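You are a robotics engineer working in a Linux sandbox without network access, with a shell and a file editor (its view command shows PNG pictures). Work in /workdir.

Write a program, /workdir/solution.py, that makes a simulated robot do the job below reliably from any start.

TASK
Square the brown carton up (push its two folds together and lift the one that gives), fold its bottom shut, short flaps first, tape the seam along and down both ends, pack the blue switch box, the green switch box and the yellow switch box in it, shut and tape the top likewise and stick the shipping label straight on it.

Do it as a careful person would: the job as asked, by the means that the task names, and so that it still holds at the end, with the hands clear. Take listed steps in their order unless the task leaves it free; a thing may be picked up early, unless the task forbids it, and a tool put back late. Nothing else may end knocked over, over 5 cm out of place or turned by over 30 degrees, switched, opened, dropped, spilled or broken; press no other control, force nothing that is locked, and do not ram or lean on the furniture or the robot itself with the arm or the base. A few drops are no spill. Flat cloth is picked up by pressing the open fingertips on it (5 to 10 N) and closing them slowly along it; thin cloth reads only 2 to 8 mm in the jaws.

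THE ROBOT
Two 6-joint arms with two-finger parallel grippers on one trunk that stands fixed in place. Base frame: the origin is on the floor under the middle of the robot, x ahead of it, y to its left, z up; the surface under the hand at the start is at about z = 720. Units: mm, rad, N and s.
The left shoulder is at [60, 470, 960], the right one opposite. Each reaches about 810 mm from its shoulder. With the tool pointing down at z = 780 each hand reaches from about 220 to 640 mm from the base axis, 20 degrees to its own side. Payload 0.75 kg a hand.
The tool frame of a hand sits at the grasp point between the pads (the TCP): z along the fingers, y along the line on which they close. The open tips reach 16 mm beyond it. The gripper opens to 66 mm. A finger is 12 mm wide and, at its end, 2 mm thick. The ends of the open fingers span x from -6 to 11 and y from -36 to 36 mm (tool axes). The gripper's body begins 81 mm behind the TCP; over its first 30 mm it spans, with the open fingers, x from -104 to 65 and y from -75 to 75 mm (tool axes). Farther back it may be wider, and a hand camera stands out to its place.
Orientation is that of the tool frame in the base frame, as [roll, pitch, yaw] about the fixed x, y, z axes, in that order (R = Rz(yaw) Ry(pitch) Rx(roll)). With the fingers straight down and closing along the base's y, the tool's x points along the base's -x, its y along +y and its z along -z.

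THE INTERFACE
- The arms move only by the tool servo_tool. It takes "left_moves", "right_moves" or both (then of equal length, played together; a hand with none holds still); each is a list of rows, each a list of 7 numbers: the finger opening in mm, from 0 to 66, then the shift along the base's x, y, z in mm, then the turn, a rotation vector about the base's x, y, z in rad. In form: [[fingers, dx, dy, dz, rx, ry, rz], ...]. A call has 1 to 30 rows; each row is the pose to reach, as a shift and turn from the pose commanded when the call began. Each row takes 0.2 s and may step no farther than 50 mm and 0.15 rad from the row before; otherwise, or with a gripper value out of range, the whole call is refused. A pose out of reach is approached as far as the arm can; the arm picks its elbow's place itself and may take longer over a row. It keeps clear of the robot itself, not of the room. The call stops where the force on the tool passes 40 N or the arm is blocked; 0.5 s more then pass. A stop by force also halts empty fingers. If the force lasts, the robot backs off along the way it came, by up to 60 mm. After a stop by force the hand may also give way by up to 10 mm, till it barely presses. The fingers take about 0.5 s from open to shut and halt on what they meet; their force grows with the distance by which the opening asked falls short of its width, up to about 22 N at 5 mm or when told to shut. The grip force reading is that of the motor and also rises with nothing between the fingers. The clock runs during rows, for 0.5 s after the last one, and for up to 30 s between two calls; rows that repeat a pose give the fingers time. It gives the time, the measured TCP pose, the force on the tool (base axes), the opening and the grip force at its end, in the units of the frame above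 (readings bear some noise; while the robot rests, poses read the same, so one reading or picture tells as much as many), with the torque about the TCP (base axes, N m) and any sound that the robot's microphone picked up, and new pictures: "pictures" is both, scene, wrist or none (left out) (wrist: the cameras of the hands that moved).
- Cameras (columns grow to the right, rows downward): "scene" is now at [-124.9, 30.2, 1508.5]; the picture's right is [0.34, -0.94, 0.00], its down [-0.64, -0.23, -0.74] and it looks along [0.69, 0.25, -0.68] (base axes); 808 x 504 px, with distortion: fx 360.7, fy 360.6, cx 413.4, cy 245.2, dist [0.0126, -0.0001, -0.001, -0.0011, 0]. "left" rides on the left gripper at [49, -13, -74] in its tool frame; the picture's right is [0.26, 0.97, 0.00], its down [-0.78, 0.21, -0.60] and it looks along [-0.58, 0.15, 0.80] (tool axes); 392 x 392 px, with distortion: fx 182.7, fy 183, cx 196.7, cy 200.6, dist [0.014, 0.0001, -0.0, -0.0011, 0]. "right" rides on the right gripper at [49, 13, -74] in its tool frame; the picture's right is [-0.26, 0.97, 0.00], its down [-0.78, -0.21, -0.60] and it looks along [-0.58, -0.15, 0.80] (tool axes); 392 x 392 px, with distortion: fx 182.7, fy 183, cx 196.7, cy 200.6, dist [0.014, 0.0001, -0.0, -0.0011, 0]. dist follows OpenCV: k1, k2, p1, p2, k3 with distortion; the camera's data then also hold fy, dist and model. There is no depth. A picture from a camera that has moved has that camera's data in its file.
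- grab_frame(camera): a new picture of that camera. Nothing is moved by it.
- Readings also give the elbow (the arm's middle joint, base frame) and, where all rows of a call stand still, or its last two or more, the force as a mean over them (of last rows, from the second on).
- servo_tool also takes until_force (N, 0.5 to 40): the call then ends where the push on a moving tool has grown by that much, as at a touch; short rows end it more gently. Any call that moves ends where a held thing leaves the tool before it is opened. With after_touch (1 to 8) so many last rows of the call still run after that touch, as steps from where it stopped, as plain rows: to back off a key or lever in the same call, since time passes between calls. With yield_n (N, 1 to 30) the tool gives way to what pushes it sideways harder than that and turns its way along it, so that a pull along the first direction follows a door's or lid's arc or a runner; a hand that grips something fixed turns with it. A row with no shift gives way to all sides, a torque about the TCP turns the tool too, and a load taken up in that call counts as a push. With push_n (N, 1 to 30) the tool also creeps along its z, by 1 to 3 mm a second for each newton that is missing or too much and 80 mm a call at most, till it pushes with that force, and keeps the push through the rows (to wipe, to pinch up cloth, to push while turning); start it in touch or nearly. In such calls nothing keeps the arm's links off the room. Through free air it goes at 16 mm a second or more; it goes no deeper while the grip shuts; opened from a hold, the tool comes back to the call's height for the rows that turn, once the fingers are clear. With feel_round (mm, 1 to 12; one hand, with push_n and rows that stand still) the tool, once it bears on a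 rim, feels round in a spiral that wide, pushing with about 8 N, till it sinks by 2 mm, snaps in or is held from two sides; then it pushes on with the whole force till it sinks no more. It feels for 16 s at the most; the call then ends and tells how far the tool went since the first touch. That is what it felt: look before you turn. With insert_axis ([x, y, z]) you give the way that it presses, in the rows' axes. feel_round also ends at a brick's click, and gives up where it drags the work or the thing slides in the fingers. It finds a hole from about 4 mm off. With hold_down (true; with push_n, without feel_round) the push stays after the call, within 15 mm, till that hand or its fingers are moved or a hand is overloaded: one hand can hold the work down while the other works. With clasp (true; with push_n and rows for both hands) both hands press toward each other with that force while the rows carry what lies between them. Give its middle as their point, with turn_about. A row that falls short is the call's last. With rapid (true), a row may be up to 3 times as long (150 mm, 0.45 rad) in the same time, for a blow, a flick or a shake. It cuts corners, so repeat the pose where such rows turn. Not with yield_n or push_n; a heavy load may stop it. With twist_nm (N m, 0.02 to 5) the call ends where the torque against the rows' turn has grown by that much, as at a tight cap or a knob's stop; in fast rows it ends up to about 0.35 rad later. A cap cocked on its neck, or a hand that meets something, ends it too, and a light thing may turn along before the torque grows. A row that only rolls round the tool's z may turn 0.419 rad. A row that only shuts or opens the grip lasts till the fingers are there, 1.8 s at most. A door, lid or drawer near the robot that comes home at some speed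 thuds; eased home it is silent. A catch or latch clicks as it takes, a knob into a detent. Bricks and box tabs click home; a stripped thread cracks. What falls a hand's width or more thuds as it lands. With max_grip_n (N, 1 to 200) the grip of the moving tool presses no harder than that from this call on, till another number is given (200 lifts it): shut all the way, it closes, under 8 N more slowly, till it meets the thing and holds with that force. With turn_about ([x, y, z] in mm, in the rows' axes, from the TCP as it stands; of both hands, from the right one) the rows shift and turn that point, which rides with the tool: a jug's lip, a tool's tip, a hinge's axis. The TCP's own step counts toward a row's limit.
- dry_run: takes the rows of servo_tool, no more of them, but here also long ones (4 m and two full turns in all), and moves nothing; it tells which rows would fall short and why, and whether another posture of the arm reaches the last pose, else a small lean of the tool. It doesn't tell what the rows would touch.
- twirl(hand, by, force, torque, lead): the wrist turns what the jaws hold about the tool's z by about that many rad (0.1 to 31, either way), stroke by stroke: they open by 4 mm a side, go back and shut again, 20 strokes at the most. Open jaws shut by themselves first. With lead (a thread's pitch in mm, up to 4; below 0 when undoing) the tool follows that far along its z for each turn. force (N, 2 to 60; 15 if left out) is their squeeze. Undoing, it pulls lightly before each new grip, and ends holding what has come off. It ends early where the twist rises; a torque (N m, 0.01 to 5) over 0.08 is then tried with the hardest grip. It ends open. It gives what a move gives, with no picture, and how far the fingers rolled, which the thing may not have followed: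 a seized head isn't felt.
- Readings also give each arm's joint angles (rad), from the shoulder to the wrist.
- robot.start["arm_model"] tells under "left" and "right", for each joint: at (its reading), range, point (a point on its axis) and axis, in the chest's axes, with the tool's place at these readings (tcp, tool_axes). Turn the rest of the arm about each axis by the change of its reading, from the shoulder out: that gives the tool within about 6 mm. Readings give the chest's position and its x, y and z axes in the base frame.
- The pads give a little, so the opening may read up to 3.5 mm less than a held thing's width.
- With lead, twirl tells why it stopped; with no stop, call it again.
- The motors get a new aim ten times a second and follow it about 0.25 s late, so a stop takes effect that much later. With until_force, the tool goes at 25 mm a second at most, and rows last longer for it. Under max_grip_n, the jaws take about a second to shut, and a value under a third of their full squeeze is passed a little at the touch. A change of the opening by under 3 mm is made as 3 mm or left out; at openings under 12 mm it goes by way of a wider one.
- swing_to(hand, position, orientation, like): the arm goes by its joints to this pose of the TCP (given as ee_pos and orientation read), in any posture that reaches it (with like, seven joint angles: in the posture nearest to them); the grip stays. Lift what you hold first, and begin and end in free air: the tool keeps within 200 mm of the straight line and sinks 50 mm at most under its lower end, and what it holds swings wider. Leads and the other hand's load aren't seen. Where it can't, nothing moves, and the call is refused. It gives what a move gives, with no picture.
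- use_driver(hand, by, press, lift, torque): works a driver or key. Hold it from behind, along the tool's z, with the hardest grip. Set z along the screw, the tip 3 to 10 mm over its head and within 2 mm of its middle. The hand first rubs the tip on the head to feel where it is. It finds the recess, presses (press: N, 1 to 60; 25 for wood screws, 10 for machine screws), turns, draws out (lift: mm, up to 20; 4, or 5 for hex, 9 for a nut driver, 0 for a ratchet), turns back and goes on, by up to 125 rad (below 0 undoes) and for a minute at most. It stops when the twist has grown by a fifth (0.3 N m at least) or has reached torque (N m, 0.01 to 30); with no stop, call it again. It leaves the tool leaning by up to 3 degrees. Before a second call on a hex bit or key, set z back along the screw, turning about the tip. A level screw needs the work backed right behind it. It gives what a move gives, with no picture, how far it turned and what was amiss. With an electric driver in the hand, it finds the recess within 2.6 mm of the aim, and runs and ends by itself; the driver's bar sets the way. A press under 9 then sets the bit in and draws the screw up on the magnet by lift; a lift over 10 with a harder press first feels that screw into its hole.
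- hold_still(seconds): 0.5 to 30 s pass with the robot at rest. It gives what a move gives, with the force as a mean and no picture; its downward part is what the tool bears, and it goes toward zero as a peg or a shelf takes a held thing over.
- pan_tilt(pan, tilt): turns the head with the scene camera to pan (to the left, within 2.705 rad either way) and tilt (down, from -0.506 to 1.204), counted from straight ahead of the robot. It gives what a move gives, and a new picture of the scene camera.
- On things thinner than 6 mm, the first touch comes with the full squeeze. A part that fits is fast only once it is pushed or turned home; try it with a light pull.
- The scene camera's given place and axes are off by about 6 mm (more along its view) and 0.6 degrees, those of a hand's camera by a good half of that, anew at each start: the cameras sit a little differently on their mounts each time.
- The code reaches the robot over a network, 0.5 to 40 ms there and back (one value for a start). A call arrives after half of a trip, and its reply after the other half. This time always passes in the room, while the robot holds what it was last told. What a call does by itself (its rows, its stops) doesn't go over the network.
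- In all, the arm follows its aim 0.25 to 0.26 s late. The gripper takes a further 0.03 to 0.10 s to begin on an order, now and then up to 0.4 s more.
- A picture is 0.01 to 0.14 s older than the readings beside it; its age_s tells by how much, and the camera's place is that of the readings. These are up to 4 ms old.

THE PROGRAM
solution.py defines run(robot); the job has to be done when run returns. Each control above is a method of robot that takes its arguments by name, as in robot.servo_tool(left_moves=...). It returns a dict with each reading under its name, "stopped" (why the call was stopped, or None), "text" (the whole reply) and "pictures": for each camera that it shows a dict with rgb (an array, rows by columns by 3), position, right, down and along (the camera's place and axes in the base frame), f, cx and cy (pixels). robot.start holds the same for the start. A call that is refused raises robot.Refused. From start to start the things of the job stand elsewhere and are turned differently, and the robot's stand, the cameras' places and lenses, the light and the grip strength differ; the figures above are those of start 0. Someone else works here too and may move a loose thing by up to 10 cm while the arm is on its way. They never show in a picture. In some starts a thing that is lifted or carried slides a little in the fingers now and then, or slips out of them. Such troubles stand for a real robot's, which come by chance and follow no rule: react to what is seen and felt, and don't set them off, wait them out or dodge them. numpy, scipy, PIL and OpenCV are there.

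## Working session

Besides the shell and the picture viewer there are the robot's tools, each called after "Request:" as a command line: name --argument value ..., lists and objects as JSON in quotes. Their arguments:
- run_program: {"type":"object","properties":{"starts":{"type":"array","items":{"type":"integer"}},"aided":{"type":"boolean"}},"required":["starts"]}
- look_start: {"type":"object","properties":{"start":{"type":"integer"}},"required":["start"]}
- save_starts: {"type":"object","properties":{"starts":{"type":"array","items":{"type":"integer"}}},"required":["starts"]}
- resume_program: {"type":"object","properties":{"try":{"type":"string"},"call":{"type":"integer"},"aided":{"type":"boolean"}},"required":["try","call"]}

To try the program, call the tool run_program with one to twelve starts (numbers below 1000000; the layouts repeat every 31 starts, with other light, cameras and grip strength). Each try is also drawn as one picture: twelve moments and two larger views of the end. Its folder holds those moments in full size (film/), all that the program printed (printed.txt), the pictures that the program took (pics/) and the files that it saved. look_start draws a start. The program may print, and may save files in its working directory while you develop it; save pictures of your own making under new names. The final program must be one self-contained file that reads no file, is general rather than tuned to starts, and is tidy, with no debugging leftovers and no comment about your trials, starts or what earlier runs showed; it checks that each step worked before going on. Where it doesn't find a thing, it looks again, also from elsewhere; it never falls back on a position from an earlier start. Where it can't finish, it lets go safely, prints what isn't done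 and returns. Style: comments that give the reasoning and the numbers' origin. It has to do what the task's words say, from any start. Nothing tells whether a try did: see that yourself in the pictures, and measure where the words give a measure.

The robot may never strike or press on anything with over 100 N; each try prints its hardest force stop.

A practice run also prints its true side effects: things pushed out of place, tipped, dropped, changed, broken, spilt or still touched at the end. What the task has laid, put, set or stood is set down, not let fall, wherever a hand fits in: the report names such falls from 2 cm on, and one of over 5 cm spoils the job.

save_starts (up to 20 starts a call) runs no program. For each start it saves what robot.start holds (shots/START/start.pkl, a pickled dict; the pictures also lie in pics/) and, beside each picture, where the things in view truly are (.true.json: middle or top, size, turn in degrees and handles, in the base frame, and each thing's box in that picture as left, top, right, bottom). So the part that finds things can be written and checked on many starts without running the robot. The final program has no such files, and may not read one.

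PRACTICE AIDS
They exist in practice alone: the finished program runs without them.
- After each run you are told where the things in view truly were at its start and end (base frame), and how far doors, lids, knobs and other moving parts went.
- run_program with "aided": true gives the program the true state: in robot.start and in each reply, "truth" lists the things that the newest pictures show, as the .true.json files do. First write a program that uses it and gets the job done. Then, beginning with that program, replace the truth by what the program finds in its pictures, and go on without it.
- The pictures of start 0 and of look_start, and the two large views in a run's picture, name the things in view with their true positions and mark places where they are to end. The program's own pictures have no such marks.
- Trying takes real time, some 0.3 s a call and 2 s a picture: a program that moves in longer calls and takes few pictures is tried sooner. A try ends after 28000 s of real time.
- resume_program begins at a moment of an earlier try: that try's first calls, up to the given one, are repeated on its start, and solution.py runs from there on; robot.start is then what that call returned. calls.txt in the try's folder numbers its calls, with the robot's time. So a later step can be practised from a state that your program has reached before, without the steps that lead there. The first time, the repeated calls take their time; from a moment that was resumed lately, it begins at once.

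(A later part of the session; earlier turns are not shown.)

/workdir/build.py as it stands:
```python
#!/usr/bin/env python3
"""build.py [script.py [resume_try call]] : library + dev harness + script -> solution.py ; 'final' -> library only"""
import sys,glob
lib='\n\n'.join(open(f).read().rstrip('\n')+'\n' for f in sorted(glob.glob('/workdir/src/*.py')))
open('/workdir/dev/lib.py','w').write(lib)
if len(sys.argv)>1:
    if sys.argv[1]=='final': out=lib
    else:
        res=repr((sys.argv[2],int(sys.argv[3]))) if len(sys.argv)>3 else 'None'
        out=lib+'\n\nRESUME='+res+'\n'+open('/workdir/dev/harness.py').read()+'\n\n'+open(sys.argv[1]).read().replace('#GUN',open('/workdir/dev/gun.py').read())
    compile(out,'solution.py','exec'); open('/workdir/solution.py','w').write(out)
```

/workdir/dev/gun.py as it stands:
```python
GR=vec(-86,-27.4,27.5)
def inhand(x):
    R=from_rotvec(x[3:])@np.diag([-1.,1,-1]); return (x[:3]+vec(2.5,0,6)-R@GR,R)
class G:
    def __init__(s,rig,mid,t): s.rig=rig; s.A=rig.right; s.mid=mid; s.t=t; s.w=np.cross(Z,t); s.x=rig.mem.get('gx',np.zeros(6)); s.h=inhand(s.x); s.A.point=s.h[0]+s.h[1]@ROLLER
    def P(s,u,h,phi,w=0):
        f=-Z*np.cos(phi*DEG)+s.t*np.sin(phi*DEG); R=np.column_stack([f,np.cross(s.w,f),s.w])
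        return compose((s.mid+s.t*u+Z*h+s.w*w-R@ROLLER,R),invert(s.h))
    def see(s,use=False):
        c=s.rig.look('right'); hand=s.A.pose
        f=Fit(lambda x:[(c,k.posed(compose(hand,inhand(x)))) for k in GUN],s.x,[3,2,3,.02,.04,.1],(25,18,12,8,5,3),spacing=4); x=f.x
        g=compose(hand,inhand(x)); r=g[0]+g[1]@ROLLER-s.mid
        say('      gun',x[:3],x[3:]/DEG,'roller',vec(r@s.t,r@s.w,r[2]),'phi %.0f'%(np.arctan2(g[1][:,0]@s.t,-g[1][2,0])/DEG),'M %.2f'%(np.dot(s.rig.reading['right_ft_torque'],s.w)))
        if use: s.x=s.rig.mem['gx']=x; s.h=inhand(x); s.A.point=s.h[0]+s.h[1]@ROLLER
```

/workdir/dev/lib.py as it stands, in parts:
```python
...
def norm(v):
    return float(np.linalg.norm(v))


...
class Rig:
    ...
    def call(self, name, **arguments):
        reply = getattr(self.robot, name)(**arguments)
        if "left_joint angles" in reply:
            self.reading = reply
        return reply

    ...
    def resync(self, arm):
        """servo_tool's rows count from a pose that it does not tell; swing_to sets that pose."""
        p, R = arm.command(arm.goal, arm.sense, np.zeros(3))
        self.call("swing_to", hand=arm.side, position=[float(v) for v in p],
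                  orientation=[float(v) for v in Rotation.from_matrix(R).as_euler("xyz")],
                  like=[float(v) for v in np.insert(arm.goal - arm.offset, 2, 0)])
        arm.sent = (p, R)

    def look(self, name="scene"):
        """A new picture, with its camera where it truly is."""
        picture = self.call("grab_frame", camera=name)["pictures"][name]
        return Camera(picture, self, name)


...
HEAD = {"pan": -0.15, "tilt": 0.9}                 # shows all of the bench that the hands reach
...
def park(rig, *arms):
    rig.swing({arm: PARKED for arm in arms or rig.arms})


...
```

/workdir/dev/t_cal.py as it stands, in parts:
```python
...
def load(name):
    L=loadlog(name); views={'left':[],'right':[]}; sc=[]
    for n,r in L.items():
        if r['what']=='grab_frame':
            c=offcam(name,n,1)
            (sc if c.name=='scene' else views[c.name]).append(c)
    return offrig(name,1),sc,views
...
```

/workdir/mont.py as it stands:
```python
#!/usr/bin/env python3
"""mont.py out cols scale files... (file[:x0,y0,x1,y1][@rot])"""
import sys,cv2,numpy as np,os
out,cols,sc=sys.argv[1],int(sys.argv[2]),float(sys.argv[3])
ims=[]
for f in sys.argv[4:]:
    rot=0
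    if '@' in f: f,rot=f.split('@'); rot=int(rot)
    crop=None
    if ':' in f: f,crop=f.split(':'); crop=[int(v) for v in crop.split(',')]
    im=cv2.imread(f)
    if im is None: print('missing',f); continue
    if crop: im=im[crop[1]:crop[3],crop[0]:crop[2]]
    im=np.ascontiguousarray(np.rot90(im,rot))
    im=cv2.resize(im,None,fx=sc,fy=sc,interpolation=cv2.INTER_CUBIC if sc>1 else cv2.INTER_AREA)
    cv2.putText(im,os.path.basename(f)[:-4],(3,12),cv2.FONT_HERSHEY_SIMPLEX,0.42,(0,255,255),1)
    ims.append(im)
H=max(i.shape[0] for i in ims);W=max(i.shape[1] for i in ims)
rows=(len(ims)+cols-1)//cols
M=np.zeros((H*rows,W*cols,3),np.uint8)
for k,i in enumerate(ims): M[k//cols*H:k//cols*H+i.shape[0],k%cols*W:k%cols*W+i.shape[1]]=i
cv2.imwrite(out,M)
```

```bash
cd /workdir; tail -32 runs/048_start1/log.txt | cut -c1-150 ; python3 mont.py v/a.png 6 0.62 $(ls runs/048_start1/c*_left.png); python3 mont.py v/b.png 4 1.2 $(ls runs/048_start1/c*_scene.png | sed 's/$/:240,80,540,290/')
```

```text
#338 R 405 -444 774 e -0 2 -3 a 0 0 -0 F 0 -0 -3 w22 |  
#339 R 404 -446 737 e -2 0 -1 a 0 0 -0 F -1 -0 1 w22 |  
#340 R 404 -447 735 e -2 -1 -3 a -0 1 -0 F -2 0 1 w50 |  
#341 R 407 -446 937 e 1 -0 -0 a 0 -0 -0 F -0 -0 -2 w50 |  
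   plan left [0.56, 0.34, 2.17, 0.55, -0.54, -1.92] 0.26
#342 L 403 473 1233 e -3 0 1 a 0 -0 -0 F 2 1 4 w24 |  
#343 L 383 530 1562 e -4 0 -1 a -0 0 0 F 2 1 2 w24 |  
#344 L 529 248 883 e 0 3 -2 a 0 -0 0 F 0 -1 1 w24 |  
#345 L 537 245 799 e -2 3 0 a 0 0 -0 F -2 1 2 w24 |  
#346 L 573 234 794 e -0 1 -1 a 0 0 -0 F -3 1 2 w24 |  
     label {'centre': [609.0, 221.0, 795.0], 'size': [76.0, 114.0, 0.0], 'yaw': -105.0, 'tilt': 0, 'foot_top_z': [794.0, 796.0], 'n': 347}
#348 L 577 232 804 e 3 -0 9 a -0 -1 -0 F -15 6 15 w0 |  
     label {'centre': [612.0, 220.0, 803.0], 'size': [76.0, 114.0, 0.0], 'yaw': -105.0, 'tilt': 0, 'foot_top_z': [795.0, 810.0], 'n': 349}
#351 L 573 234 810 e -1 1 -0 a -0 -0 -0 F 4 -2 -3 w0 |  
     label {'centre': [608.0, 221.0, 806.0], 'size': [76.0, 114.0, 0.0], 'yaw': -105.0, 'tilt': 7, 'foot_top_z': [795.0, 817.0], 'n': 352}
#353 L 563 236 834 e -0 0 -1 a 0 -0 0 F 3 -1 -3 w0 |  
     label {'centre': [595.0, 224.0, 818.0], 'size': [76.0, 114.0, 0.0], 'yaw': -105.0, 'tilt': 25, 'foot_top_z': [795.0, 842.0], 'n': 354}
#356 L 538 243 974 e -0 1 -1 a 0 0 0 F -1 -1 -3 w0 |  
     label {'centre': [565.0, 233.0, 949.0], 'size': [76.0, 114.0, 0.0], 'yaw': -105.0, 'tilt': 37, 'foot_top_z': [917.0, 982.0], 'n': 357}
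#359 L 362 -189 972 e -1 2 -2 a 0 0 0 F -4 5 1 w0 |  
     label {'centre': [353.0, -223.0, 950.0], 'size': [76.0, 114.0, 0.0], 'yaw': 172.0, 'tilt': 34, 'foot_top_z': [921.0, 979.0], 'n': 360}
#362 L 363 -191 933 e -0 0 -1 a 0 -0 -0 F 0 0 2 w0 |  
     label {'centre': [353.0, -230.0, 922.0], 'size': [76.0, 114.0, 0.0], 'yaw': 172.0, 'tilt': 20, 'foot_top_z': [904.0, 940.0], 'n': 363}
#365 L 363 -191 911 e 0 -0 1 a -0 0 0 F 0 1 2 w0 |  
     label {'centre': [354.0, -232.0, 911.0], 'size': [76.0, 114.0, 0.0], 'yaw': 172.0, 'tilt': 0, 'foot_top_z': [904.0, 917.0], 'n': 366}
#368 L 362 -193 915 e -1 -2 5 a -1 0 0 F -1 2 6 w13 |  
     label {'centre': [354.0, -231.0, 909.0], 'size': [76.0, 114.0, 0.0], 'yaw': 172.0, 'tilt': 1, 'foot_top_z': [904.0, 915.0], 'n': 369}
#370 L 366 -155 921 e -2 -3 6 a -1 -0 -0 F 4 -5 0 w14 |  
     label {'centre': [358.0, -194.0, 924.0], 'size': [76.0, 114.0, 0.0], 'yaw': 172.0, 'tilt': 7, 'foot_top_z': [917.0, 931.0], 'n': 371}
#373 L 378 -94 993 e 1 -1 -1 a 0 -0 -0 F 4 -4 -2 w14 |  
     label {'centre': [354.0, -97.0, 962.0], 'size': [76.0, 114.0, 0.0], 'yaw': 131.0, 'tilt': 88, 'foot_top_z': [918.0, 1006.0], 'n': 374}
real time 100 cpu 2
```

View /workdir/v/a.png

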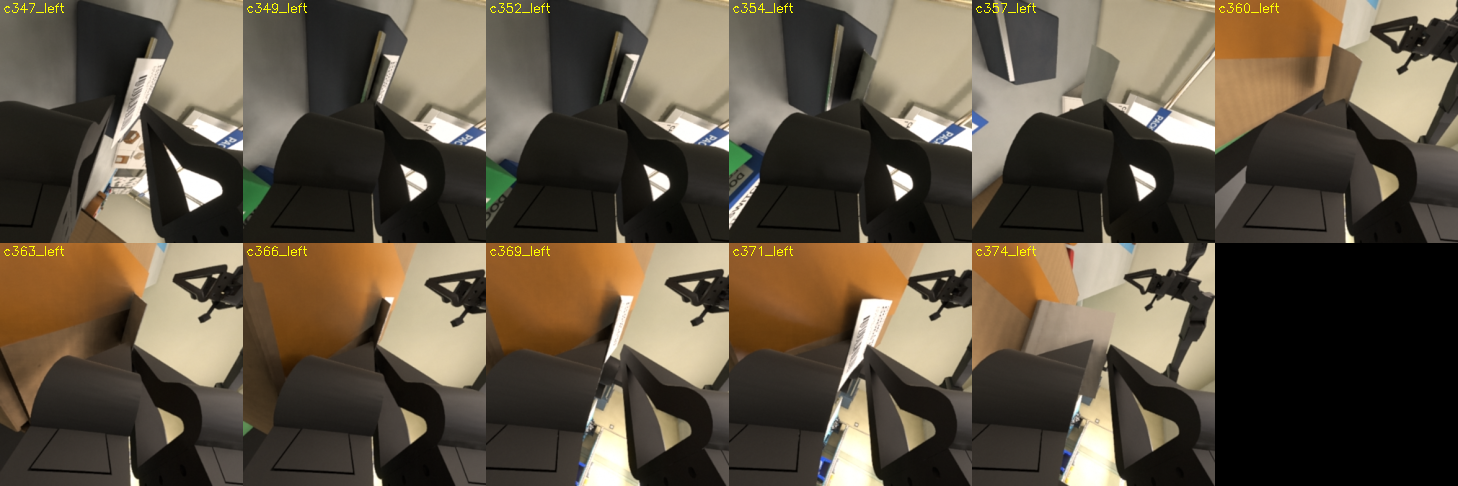

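View /workdir/v/b.png

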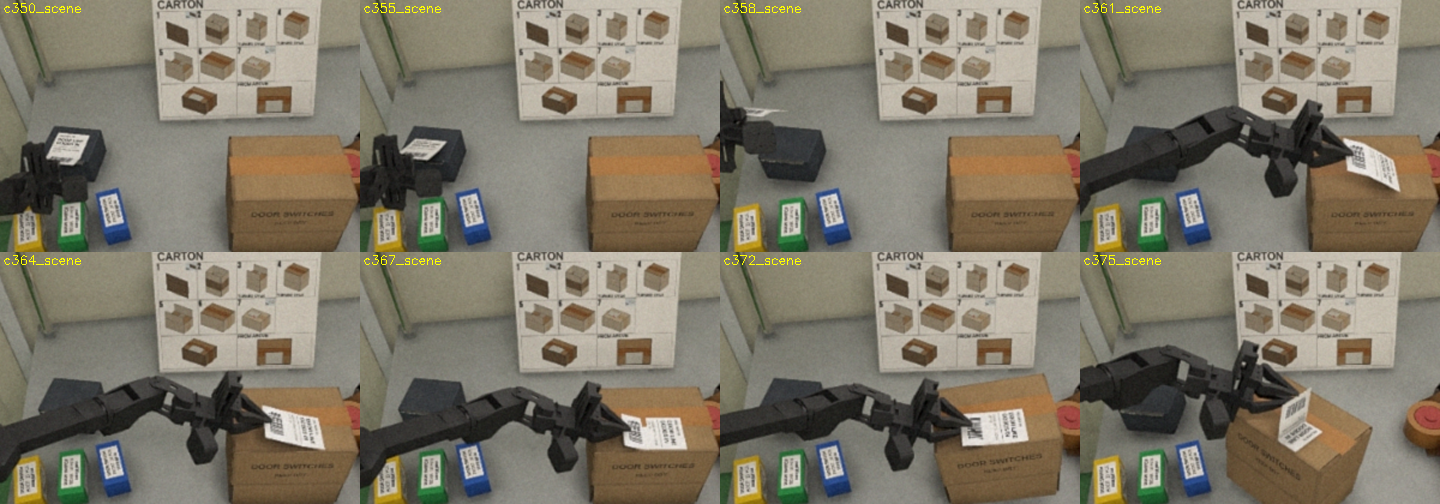

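```bash
cd /workdir; cat dev/truth0.py; python3 - <<'EOF'
import json,glob,numpy as np
for s in range(31):
    T={}
    for f in sorted(glob.glob(f'shots/{s}/pics/*.true.json')):
        for t in json.load(open(f))['things']: T[t['name']]=t
    def g(n):
        t=T.get(n)
        if not t: return '      ?       '
        c=t.get('centre',t.get('top')); return '%4.0f %4.0f %4.0f'%(c[0],c[1],t['yaw'])
    a,b=T.get('brown carton left wall'),T.get('brown carton back wall')
    if a and b:
        p,q=np.array(a['pivot'][:2]),np.array(b['pivot'][:2]); d=(q-p)/np.linalg.norm(q-p); l=np.array(a['centre'][:2])-80*d; r=np.array(b['centre'][:2])+110*d
        c='L %4.0f %4.0f R %4.0f %4.0f yaw %4.0f'%(*l,*r,np.degrees(np.arctan2(d[1],d[0])))
    else: c='?'*30
    print('%2d'%s,c,'|',g('blue switch box'),'|',g('green switch box'),'|',g('yellow switch box'),'|',g('label feeder'),'|',g('red tape gun'))
EOF
```

```text
import json,pickle,numpy as np
def start(s):
    T={}
    for c in ('scene','left','right'):
        for t in json.load(open(f'/workdir/shots/{s}/pics/000_{c}.true.json'))['things']: T[t['name']]=t
    return pickle.load(open(f'/workdir/shots/{s}/start.pkl','rb')),T
def carton0(T):
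    t=T['brown carton inside']; a=np.radians(t['yaw'])
    L=[T[k] for k in ('brown carton left wall','brown carton back wall') if k in T]
    if len(L)==2:
        d=np.array(L[1]['centre'])-L[0]['centre']; a=(a+np.arctan2(d[1],d[0])*2)/3
    c=np.array(t['top'],float)+45*np.array([-np.sin(a),np.cos(a),0]); c[2]=721.75
    return c,a
 0 L  428   10 R  428 -370 yaw  -90 |  423   65    2 |  389  148 -177 |  426  221 -176 |  609  150  -90 |       ?       
 1 L  368   36 R  391 -344 yaw  -87 |  446  123   10 |  434  207    2 |  428  296    9 |  634  214 -105 |       ?       
 2 L  394  -69 R  346 -446 yaw  -97 |  403   21   11 |  429  101   -1 |  419  177  177 |  603   81 -121 |       ?       
 3 L  378  -90 R  378 -470 yaw  -90 |  373  -35    2 |  379   51   -1 |  345  143   27 |  559   50  -90 |       ?       
 4 L  414  -12 R  539 -371 yaw  -71 |  444   58    1 |  434  129   -2 |  482  228   32 |  650  167  -69 |  510 -472   -9
 5 L  267 -130 R  395 -487 yaw  -70 |  323  -37   -6 |  352   58   -9 |  353  150   -1 |  525    2 -119 |  476 -518   13
 6 L  305 -126 R  410 -491 yaw  -74 |  402  -39   19 |  370   60  -14 |  413  147    6 |  574   76  -74 |       ?       
 7 L  498 -118 R  377 -478 yaw -109 |  406  -22   -1 |  320   59  -10 |  376  149   -6 |  589   21  -78 |  536 -582   -5
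 8 L  378  -40 R  378 -420 yaw  -90 |  373   15    2 |  379  101   -1 |  380  194   -8 |  559  100  -90 |  412 -538    6
 9 L  378  -40 R  378 -420 yaw  -90 |  373   15    2 |  379  101   -1 |  373  187    1 |  559  100  -90 |  412 -538    6
10 L  472  -26 R  452 -406 yaw  -93 |  438   64   -3 |  454  155   -8 |  438  232   -1 |  634  178 -112 |  427 -484    8
11 L  537  -78 R  352 -410 yaw -119 |  439   13   10 |  345  145   -9 |  458  154  -88 |  607  122 -108 |       ?       
12 L  300 -234 R  677 -188 yaw    7 |  366  -22   16 |  403   72    4 |  325  186 -175 |  579   88  -88 |  427 -507    0
13 L  428  -40 R  428 -420 yaw  -90 |  480   36  113 |  356   96  177 |  423  187    1 |  609  100  -90 |       ?       
14 L  365  -25 R  307 -400 yaw  -99 |  314   74   -4 |  379  151   -1 |  394  234 -165 |  560   87  -92 |       ?       
15 L  378   10 R  378 -370 yaw  -90 |  373   65    2 |  379  151   -1 |  373  237    1 |  559  150  -90 |  412 -488    6
16 L  460  -79 R  533 -452 yaw  -79 |  486   12    1 |  350   60  -18 |  526  195 -178 |       ?        |       ?       
17 L  378  -40 R  378 -420 yaw  -90 |  373   15    2 |  517  201   -1 |  350  122 -140 |  559  100  -90 |       ?       
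18 L  431  -73 R  506 -445 yaw  -78 |  298  106  -93 |  500   53  150 |  406  181   14 |  656   70  -78 |  531 -566   33
19 L  436 -110 R  373 -485 yaw -100 |  342  -35    3 |  335   62   -1 |  402  139    8 |  548   20  -92 |       ?       
20 L  418   35 R  432 -345 yaw  -88 |  418  128  167 |  504  242   90 |  330  297    4 |  691  126  -85 |  466 -419   19
21 L  384  -19 R  400 -399 yaw  -88 |  443   74    1 |  421  199  106 |  329  232   87 |  605  101 -118 |  539 -451   19
22 L  500  119 R  442 -257 yaw  -99 |  287   55  -92 |  397  218   -6 |  416  320   11 |  587  287 -105 |       ?       
23 L  265 -161 R  645 -161 yaw    0 |  352   13   -3 |  360  105    4 |  329  194    9 |  534   71  -98 |       ?       
24 L  378  -90 R  378 -470 yaw  -90 |  373  -35    2 |  379   51   -1 |  340  120    2 |  559   50  -90 |  412 -588    6
25 L  439   20 R  539 -346 yaw  -75 |  409  110 -174 |  377  215    3 |  419  296 -177 |  680  115  -79 |       ?       
26 L  444   72 R  434 -308 yaw  -92 |  385  123    2 |  330  205    0 |  469  224  -20 |  658  163  -61 |       ?       
27 L  448  -50 R  400 -427 yaw  -97 |  376    0 -171 |  452  116  156 |  315  151  -92 |  609   47  -96 |       ?       
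28 L  277  -79 R  436 -424 yaw  -65 |  381    8    3 |  293  126   77 |  433  181   12 |  533   40 -101 |       ?       
29 L  225 -156 R  605 -163 yaw   -1 |  383   28   -2 |  392  104    0 |  375  195    1 |  585  103 -118 |       ?       
30 L  445   39 R  303 -314 yaw -112 |  381  121   -1 |  350  199  179 |  372  292    9 |  629  105  -77 |       ?       
```

```bash
cd /workdir; for r in 015 016 017; do echo "== $r $(grep '^RESUME' runs/${r}_start1/solution.py)"; sed -n '/^def main/,$p' runs/${r}_start1/solution.py | cut -c1-230; grep -v "^   q" runs/${r}_start1/log.txt | cut -c1-130 | tail -${N:-14}; done
```

```text
== 015 RESUME=('012_start1', 55)
def main(rig):
    L,Rr=rig.arms; place=rig.mem['places']['carton']; p0,Rc=on_bench(place); az=place[2]/DEG; ex=Rc[:,0]
    def hands(th,shift,dl,dr,gap=0,up=0,hl=2):
        a=p0+ex*(shift-110-gap)+Z*(hl+up); b=p0+ex*(shift+110+160*np.cos(th*DEG)+gap)+Z*(max(160*np.sin(th*DEG)-6,2)+up)
        Ra,Rb=aim(az,dl),aim(az+180,dr)
        return {L:tcp(a-6*ex,Ra),Rr:tcp(b+6*ex,Rb)}
    P=lambda *hs:{a:[h[a] for h in hs] for a in rig.arms}
    for f in (6,10,14,18,22,26):
        rig.move(P(hands(12,0,80,78,0)),60,push={L:f*ex,Rr:-f*ex}); ang(rig)
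        if rig.truth['c left wall']['now']>8: break
    else: return
    for th,sh,dl,dr,f in ((25,5,78,72,12),(45,35,72,60,8),(70,70,62,50,6),(90,95,52,45,5)):
        rig.move(P(hands(th,sh,dl,dr,0)),60,push={L:f*ex,Rr:-f*ex}); ang(rig)
        if rig.truth['c left wall']['now']<th/3: return
    rig.snap('left','right')
    for th in (80,65,45):
        rig.move(P(hands(th,95,52,45,-2)),60); ang(rig)
   T#73 c[370, -150, 748] yaw-87 tilt12 babo=0 bato=0 bawa=126 frto=0 c inside[322, -136, 827] yaw-87 tiltNone lebo=0 leto=0 lewa=
#74 t86.9 l tip[372.5 -60.2 725.9] e[-5.4 -6.7  3.8] a[-0.5 -0.2 -1. ] F[-0.3  0.9  1. ] w66.0 
#74 t86.9 r tip[ 390.3 -278.6  874.4] e[-1.8  6.4  0.4] a[ 0.  -0.   0.8] F[-1.3 -0.1  0.7] w66.0 
   T#75 c[368, -161, 781] yaw-88 tilt32 babo=0 bato=0 bawa=147 frto=0 c inside[320, -119, 849] yaw-88 tiltNone lebo=0 leto=0 lewa=
#78 t88.1 l tip[374.3 -58.  723.8] e[-3.8 -2.6  1.8] a[-0.   0.2  0. ] F[-3.6  3.7  4.5] w66.0 
#78 t88.1 r tip[ 392.2 -311.1  870. ] e[-1.7 -0.4 -1.5] a[-0.2 -0.2  0.1] F[-0.2 -0.3  0.9] w66.0 
   T#79 c[370, -164, 770] yaw-87 tilt26 babo=0 bato=0 bawa=147 frto=0 c inside[324, -131, 843] yaw-87 tiltNone lebo=0 leto=0 lewa=
#80 t89.5 l tip[375.  -58.  724.2] e[-3.  -2.6  2.2] a[-0.1  0.2  0.1] F[-4.1  4.4  4.2] w66.0 
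#80 t89.5 r tip[ 395.9 -351.3  856.9] e[-0.5 -0.8 -2.1] a[-0.  -0.1  0.1] F[-3.3  0.2  0.7] w66.0 
   T#81 c[371, -169, 757] yaw-87 tilt19 babo=0 bato=0 bawa=147 frto=0 c inside[325, -145, 835] yaw-87 tiltNone lebo=0 leto=0 lewa=
#82 t91.0 l tip[374.9 -57.8 723.6] e[-3.2 -2.4  1.6] a[-0.   0.1 -0. ] F[-4.5  3.3  3.5] w66.0 
#82 t91.0 r tip[ 399.3 -396.5  827.2] e[ 0.2 -0.7  0. ] a[ 0.1 -0.   0.2] F[-2.   0.6 -0.8] w66.0 
   T#83 c[370, -173, 737] yaw-87 tilt8 bato=0 bawa=147 frto=0 c inside[325, -164, 818] yaw-87 tiltNone lebo=0 leto=0 lewa=33 ribo=
real time 49 cpu 2
== 016 RESUME=('015_start1', 67)
def main(rig):
    L,Rr=rig.arms; place=rig.mem['places']['carton']; p0,Rc=on_bench(place); az=place[2]/DEG; ex=Rc[:,0]; C=vec(-4,0,9)
    def hands(th,tau,shift,dl,dr):
        th,tau=th*DEG,tau*DEG
        c=p0+ex*(shift+110); a=c-220*(ex*np.cos(tau)-Z*np.sin(tau))+8*Z; b=c+160*(ex*np.cos(th-tau)+Z*np.sin(th-tau))
        Ra,Rb=aim(az,dl),aim(az+180,dr)
        return {L:(a-Ra@C,Ra),Rr:(b-Rb@C,Rb)},unit(b-a)
    def go(*a,f):
        h,d=hands(*a); rig.move({k:[v] for k,v in h.items()},60,push={L:f*d,Rr:-f*d})
    go(25,0,5,78,85,f=10); go(45,0,35,72,88,f=7); brief(rig)
    go(65,0,65,58,90,f=5); brief(rig)
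    go(85,0,90,45,90,f=4); brief(rig)
    go(100,15,90,45,90,f=4); brief(rig)
    go(115,30,90,45,85,f=4); brief(rig)
    go(130,45,90,45,80,f=4); brief(rig)
    go(115,30,90,45,85,f=2); brief(rig)
    go(100,15,90,45,90,f=1); brief(rig)
    go(85,0,90,45,90,f=0); brief(rig)
    go(65,0,90,45,90,f=0); brief(rig)
   T#80 wall [135.0] bottom FLBR 1 -0 0 -0 top 1 -0 0 -0 ([390.0, -237.0, 774.0], -87.0, 29)
#81 t94.1 l tip[385.1 -88.6 839.3] e[ 4.9 -4.2 10.7] a[-0.7 -1.4 -0.6] F[ 4.6 -2.9 -2.2] w66.0 
#81 t94.1 r tip[ 395.5 -289.4  876.8] e[2.4 4.  5. ] a[ 1.  -1.   0.1] F[-1.7 -2.4  2.6] w65.9 
   T#82 wall [121.3] bottom FLBR 1 -0 0 -0 top ? -0 0 -0 ([389.0, -226.0, 747.0], -87.0, 13)
#83 t95.8 l tip[381.1 -68.4 790.7] e[ 2.4 -6.  15.2] a[-0.9 -1.4 -0.5] F[ 0.4 -0.2  1.8] w66.0 
#83 t95.8 r tip[ 395.7 -289.7  877.2] e[2.6 4.5 4.8] a[ 0.7 -0.8  0.2] F[-1.2 -1.   3.1] w65.8 
   T#84 wall [107.9] bottom FLBR 1 -0 0 -0 top ? -0 0 -0 ([390.0, -223.0, 722.0], -88.0, 1)
#85 t97.4 l tip[380.8 -58.7 728.1] e[ 2.6 -3.8  9.5] a[-0.6 -1.1 -0.4] F[-2.6  2.5  2.4] w66.0 
#85 t97.4 r tip[ 396.6 -289.4  877.8] e[3.5 4.8 5.5] a[ 0.7 -0.8  0.1] F[-1.   0.2  4.6] w65.9 
   T#86 wall [107.9] bottom FLBR 1 -0 0 -0 top ? -0 0 -0 ([390.0, -223.0, 722.0], -88.0, 0)
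#87 t99.0 l tip[381.3 -59.3 728.9] e[ 3.1 -4.4 10.3] a[-0.8 -1.1 -0.3] F[-2.6  2.4  2.8] w66.0 
#87 t99.0 r tip[ 399.7 -331.5  884.1] e[ 2.6 15.9 26.1] a[ 2.3 -3.   0.3] F[-8.2  1.9 37.9] w66.0 
   T#88 wall [92.8] bottom FLBR 1 -0 0 -0 top ? -0 0 -0 ([390.0, -223.0, 722.0], -88.0, 0)
real time 43 cpu 1
== 017 RESUME=('016_start1', 88)
def main(rig):
    L,Rr=rig.arms
    p,R=Rr.pose; rig.move({Rr:[(p+vec(0,-10,50),R)],L:[(L.target[0]+vec(0,25,60),L.target[1])]}); brief(rig)
    rig.move({Rr:[(p+vec(0,-40,90),R)],L:[(L.target[0]+vec(0,25,130),L.target[1])]}); 
    for a in rig.arms: rig.resync(a)
    brief(rig); (p0,Rc),w,fl=tpose(rig); say(p0,w/DEG)
    W=lambda *v:p0+Rc@vec(*v); az=heading(Rc[:,0])/DEG
    L.opening=Rr.opening=0
    def hands(a,r=60,out=4):
        o={}
        for arm,s in ((L,-1),(Rr,1)):
            a_=a*DEG; tip=W(s*(110-r*np.sin(a_)+out*np.cos(a_)),-47-r*np.cos(a_)-out*np.sin(a_),110)
            o[arm]=tcp(tip,aim(az+(25 if s<0 else 150),35,90*0))
        return o
    P=lambda *hs:{a:[h[a] for h in hs] for a in rig.arms}
    h=hands(0,60,30); goto(rig,{a:(v[0]+Z*100,v[1]) for a,v in h.items()}); rig.move(P(h))
    for a in (15,30,50):
        rig.move(P(hands(a)),60); brief(rig)
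    rig.move(P(hands(25),hands(0)),60); brief(rig)
    for a in (50,70,90):
        rig.move(P(hands(a-20),hands(a)),60); brief(rig)
    rig.move(P(hands(60),hands(30)),60); brief(rig)
   T#104 wall [40.4] bottom FLBR 1 -0 2 -0 top ? -0 0 0 ([384.0, -215.0, 723.0], -84.0, 1)
#105 t114.0 l tip[ 302.3 -159.5  832. ] e[-0.9 -0.6 -1.7] a[ 0.1 -0.1 -0. ] F[-0.4  3.5  2.2] w0.0 
#105 t114.0 r tip[ 308.7 -292.5  833.9] e[ 0.4 -0.4  0.4] a[-0.2 -0.1  0. ] F[-1.1 -0.1  2.2] w0.0 
   T#106 wall [40.1] bottom FLBR 1 -0 2 -0 top ? -0 0 0 ([384.0, -215.0, 723.0], -84.0, 1)
#107 t115.2 l tip[ 319.7 -169.   831.6] e[-1.3  0.8 -2.1] a[ 0.1 -0.3 -0.1] F[-0.3  2.8  2.5] w0.0 
#107 t115.2 r tip[ 326.1 -279.6  834.4] e[0.9 0.2 0.9] a[-0.2 -0.2  0.1] F[-1.3 -0.1  2.2] w0.0 
   T#108 wall [39.6] bottom FLBR 2 -0 2 -0 top ? -0 0 0 ([383.0, -214.0, 723.0], -84.0, 2)
#109 t116.3 l tip[ 341.7 -173.6  831.9] e[ 0.3  0.4 -1.7] a[ 0.4 -0.5 -0.3] F[-0.9  3.6  1.8] w0.0 
#109 t116.3 r tip[ 345.6 -274.5  831.3] e[ 0.3 -0.5 -2.2] a[-0.2 -0.  -0.1] F[-2.3 -0.3  2.5] w0.0 
   T#110 wall [37.7] bottom FLBR 1 -0 2 -0 top 1 -0 0 ? ([384.0, -211.0, 723.0], -83.0, 1)
#111 t118.1 l tip[ 289.7 -143.9  831.9] e[-0.5 -1.3 -1.8] a[-0.3  0.2  0.1] F[ 1.2 -3.3 -2.7] w0.0 
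#111 t118.1 r tip[ 294.8 -309.7  833.2] e[-1.8 -0.4 -0.3] a[ 0.1 -0.   0.1] F[ 1.6 -0.1 -1.7] w0.0 
   T#112 wall [39.2] bottom FLBR 1 -0 2 -0 top ? -0 0 0 ([384.0, -211.0, 722.0], -82.0, 0)
real time 46 cpu 1
```

```bash
cd /workdir; cat > dev/s21.py <<'EOF'
def main(rig):
    for arm in rig.arms: rig.resync(arm)
    park(rig); rig.call("pan_tilt", **HEAD); rig.look()
    rig.call("pan_tilt", pan=2.6, tilt=-0.4)
EOF
python3 build.py dev/s21.py
```

```text
(no output)
```

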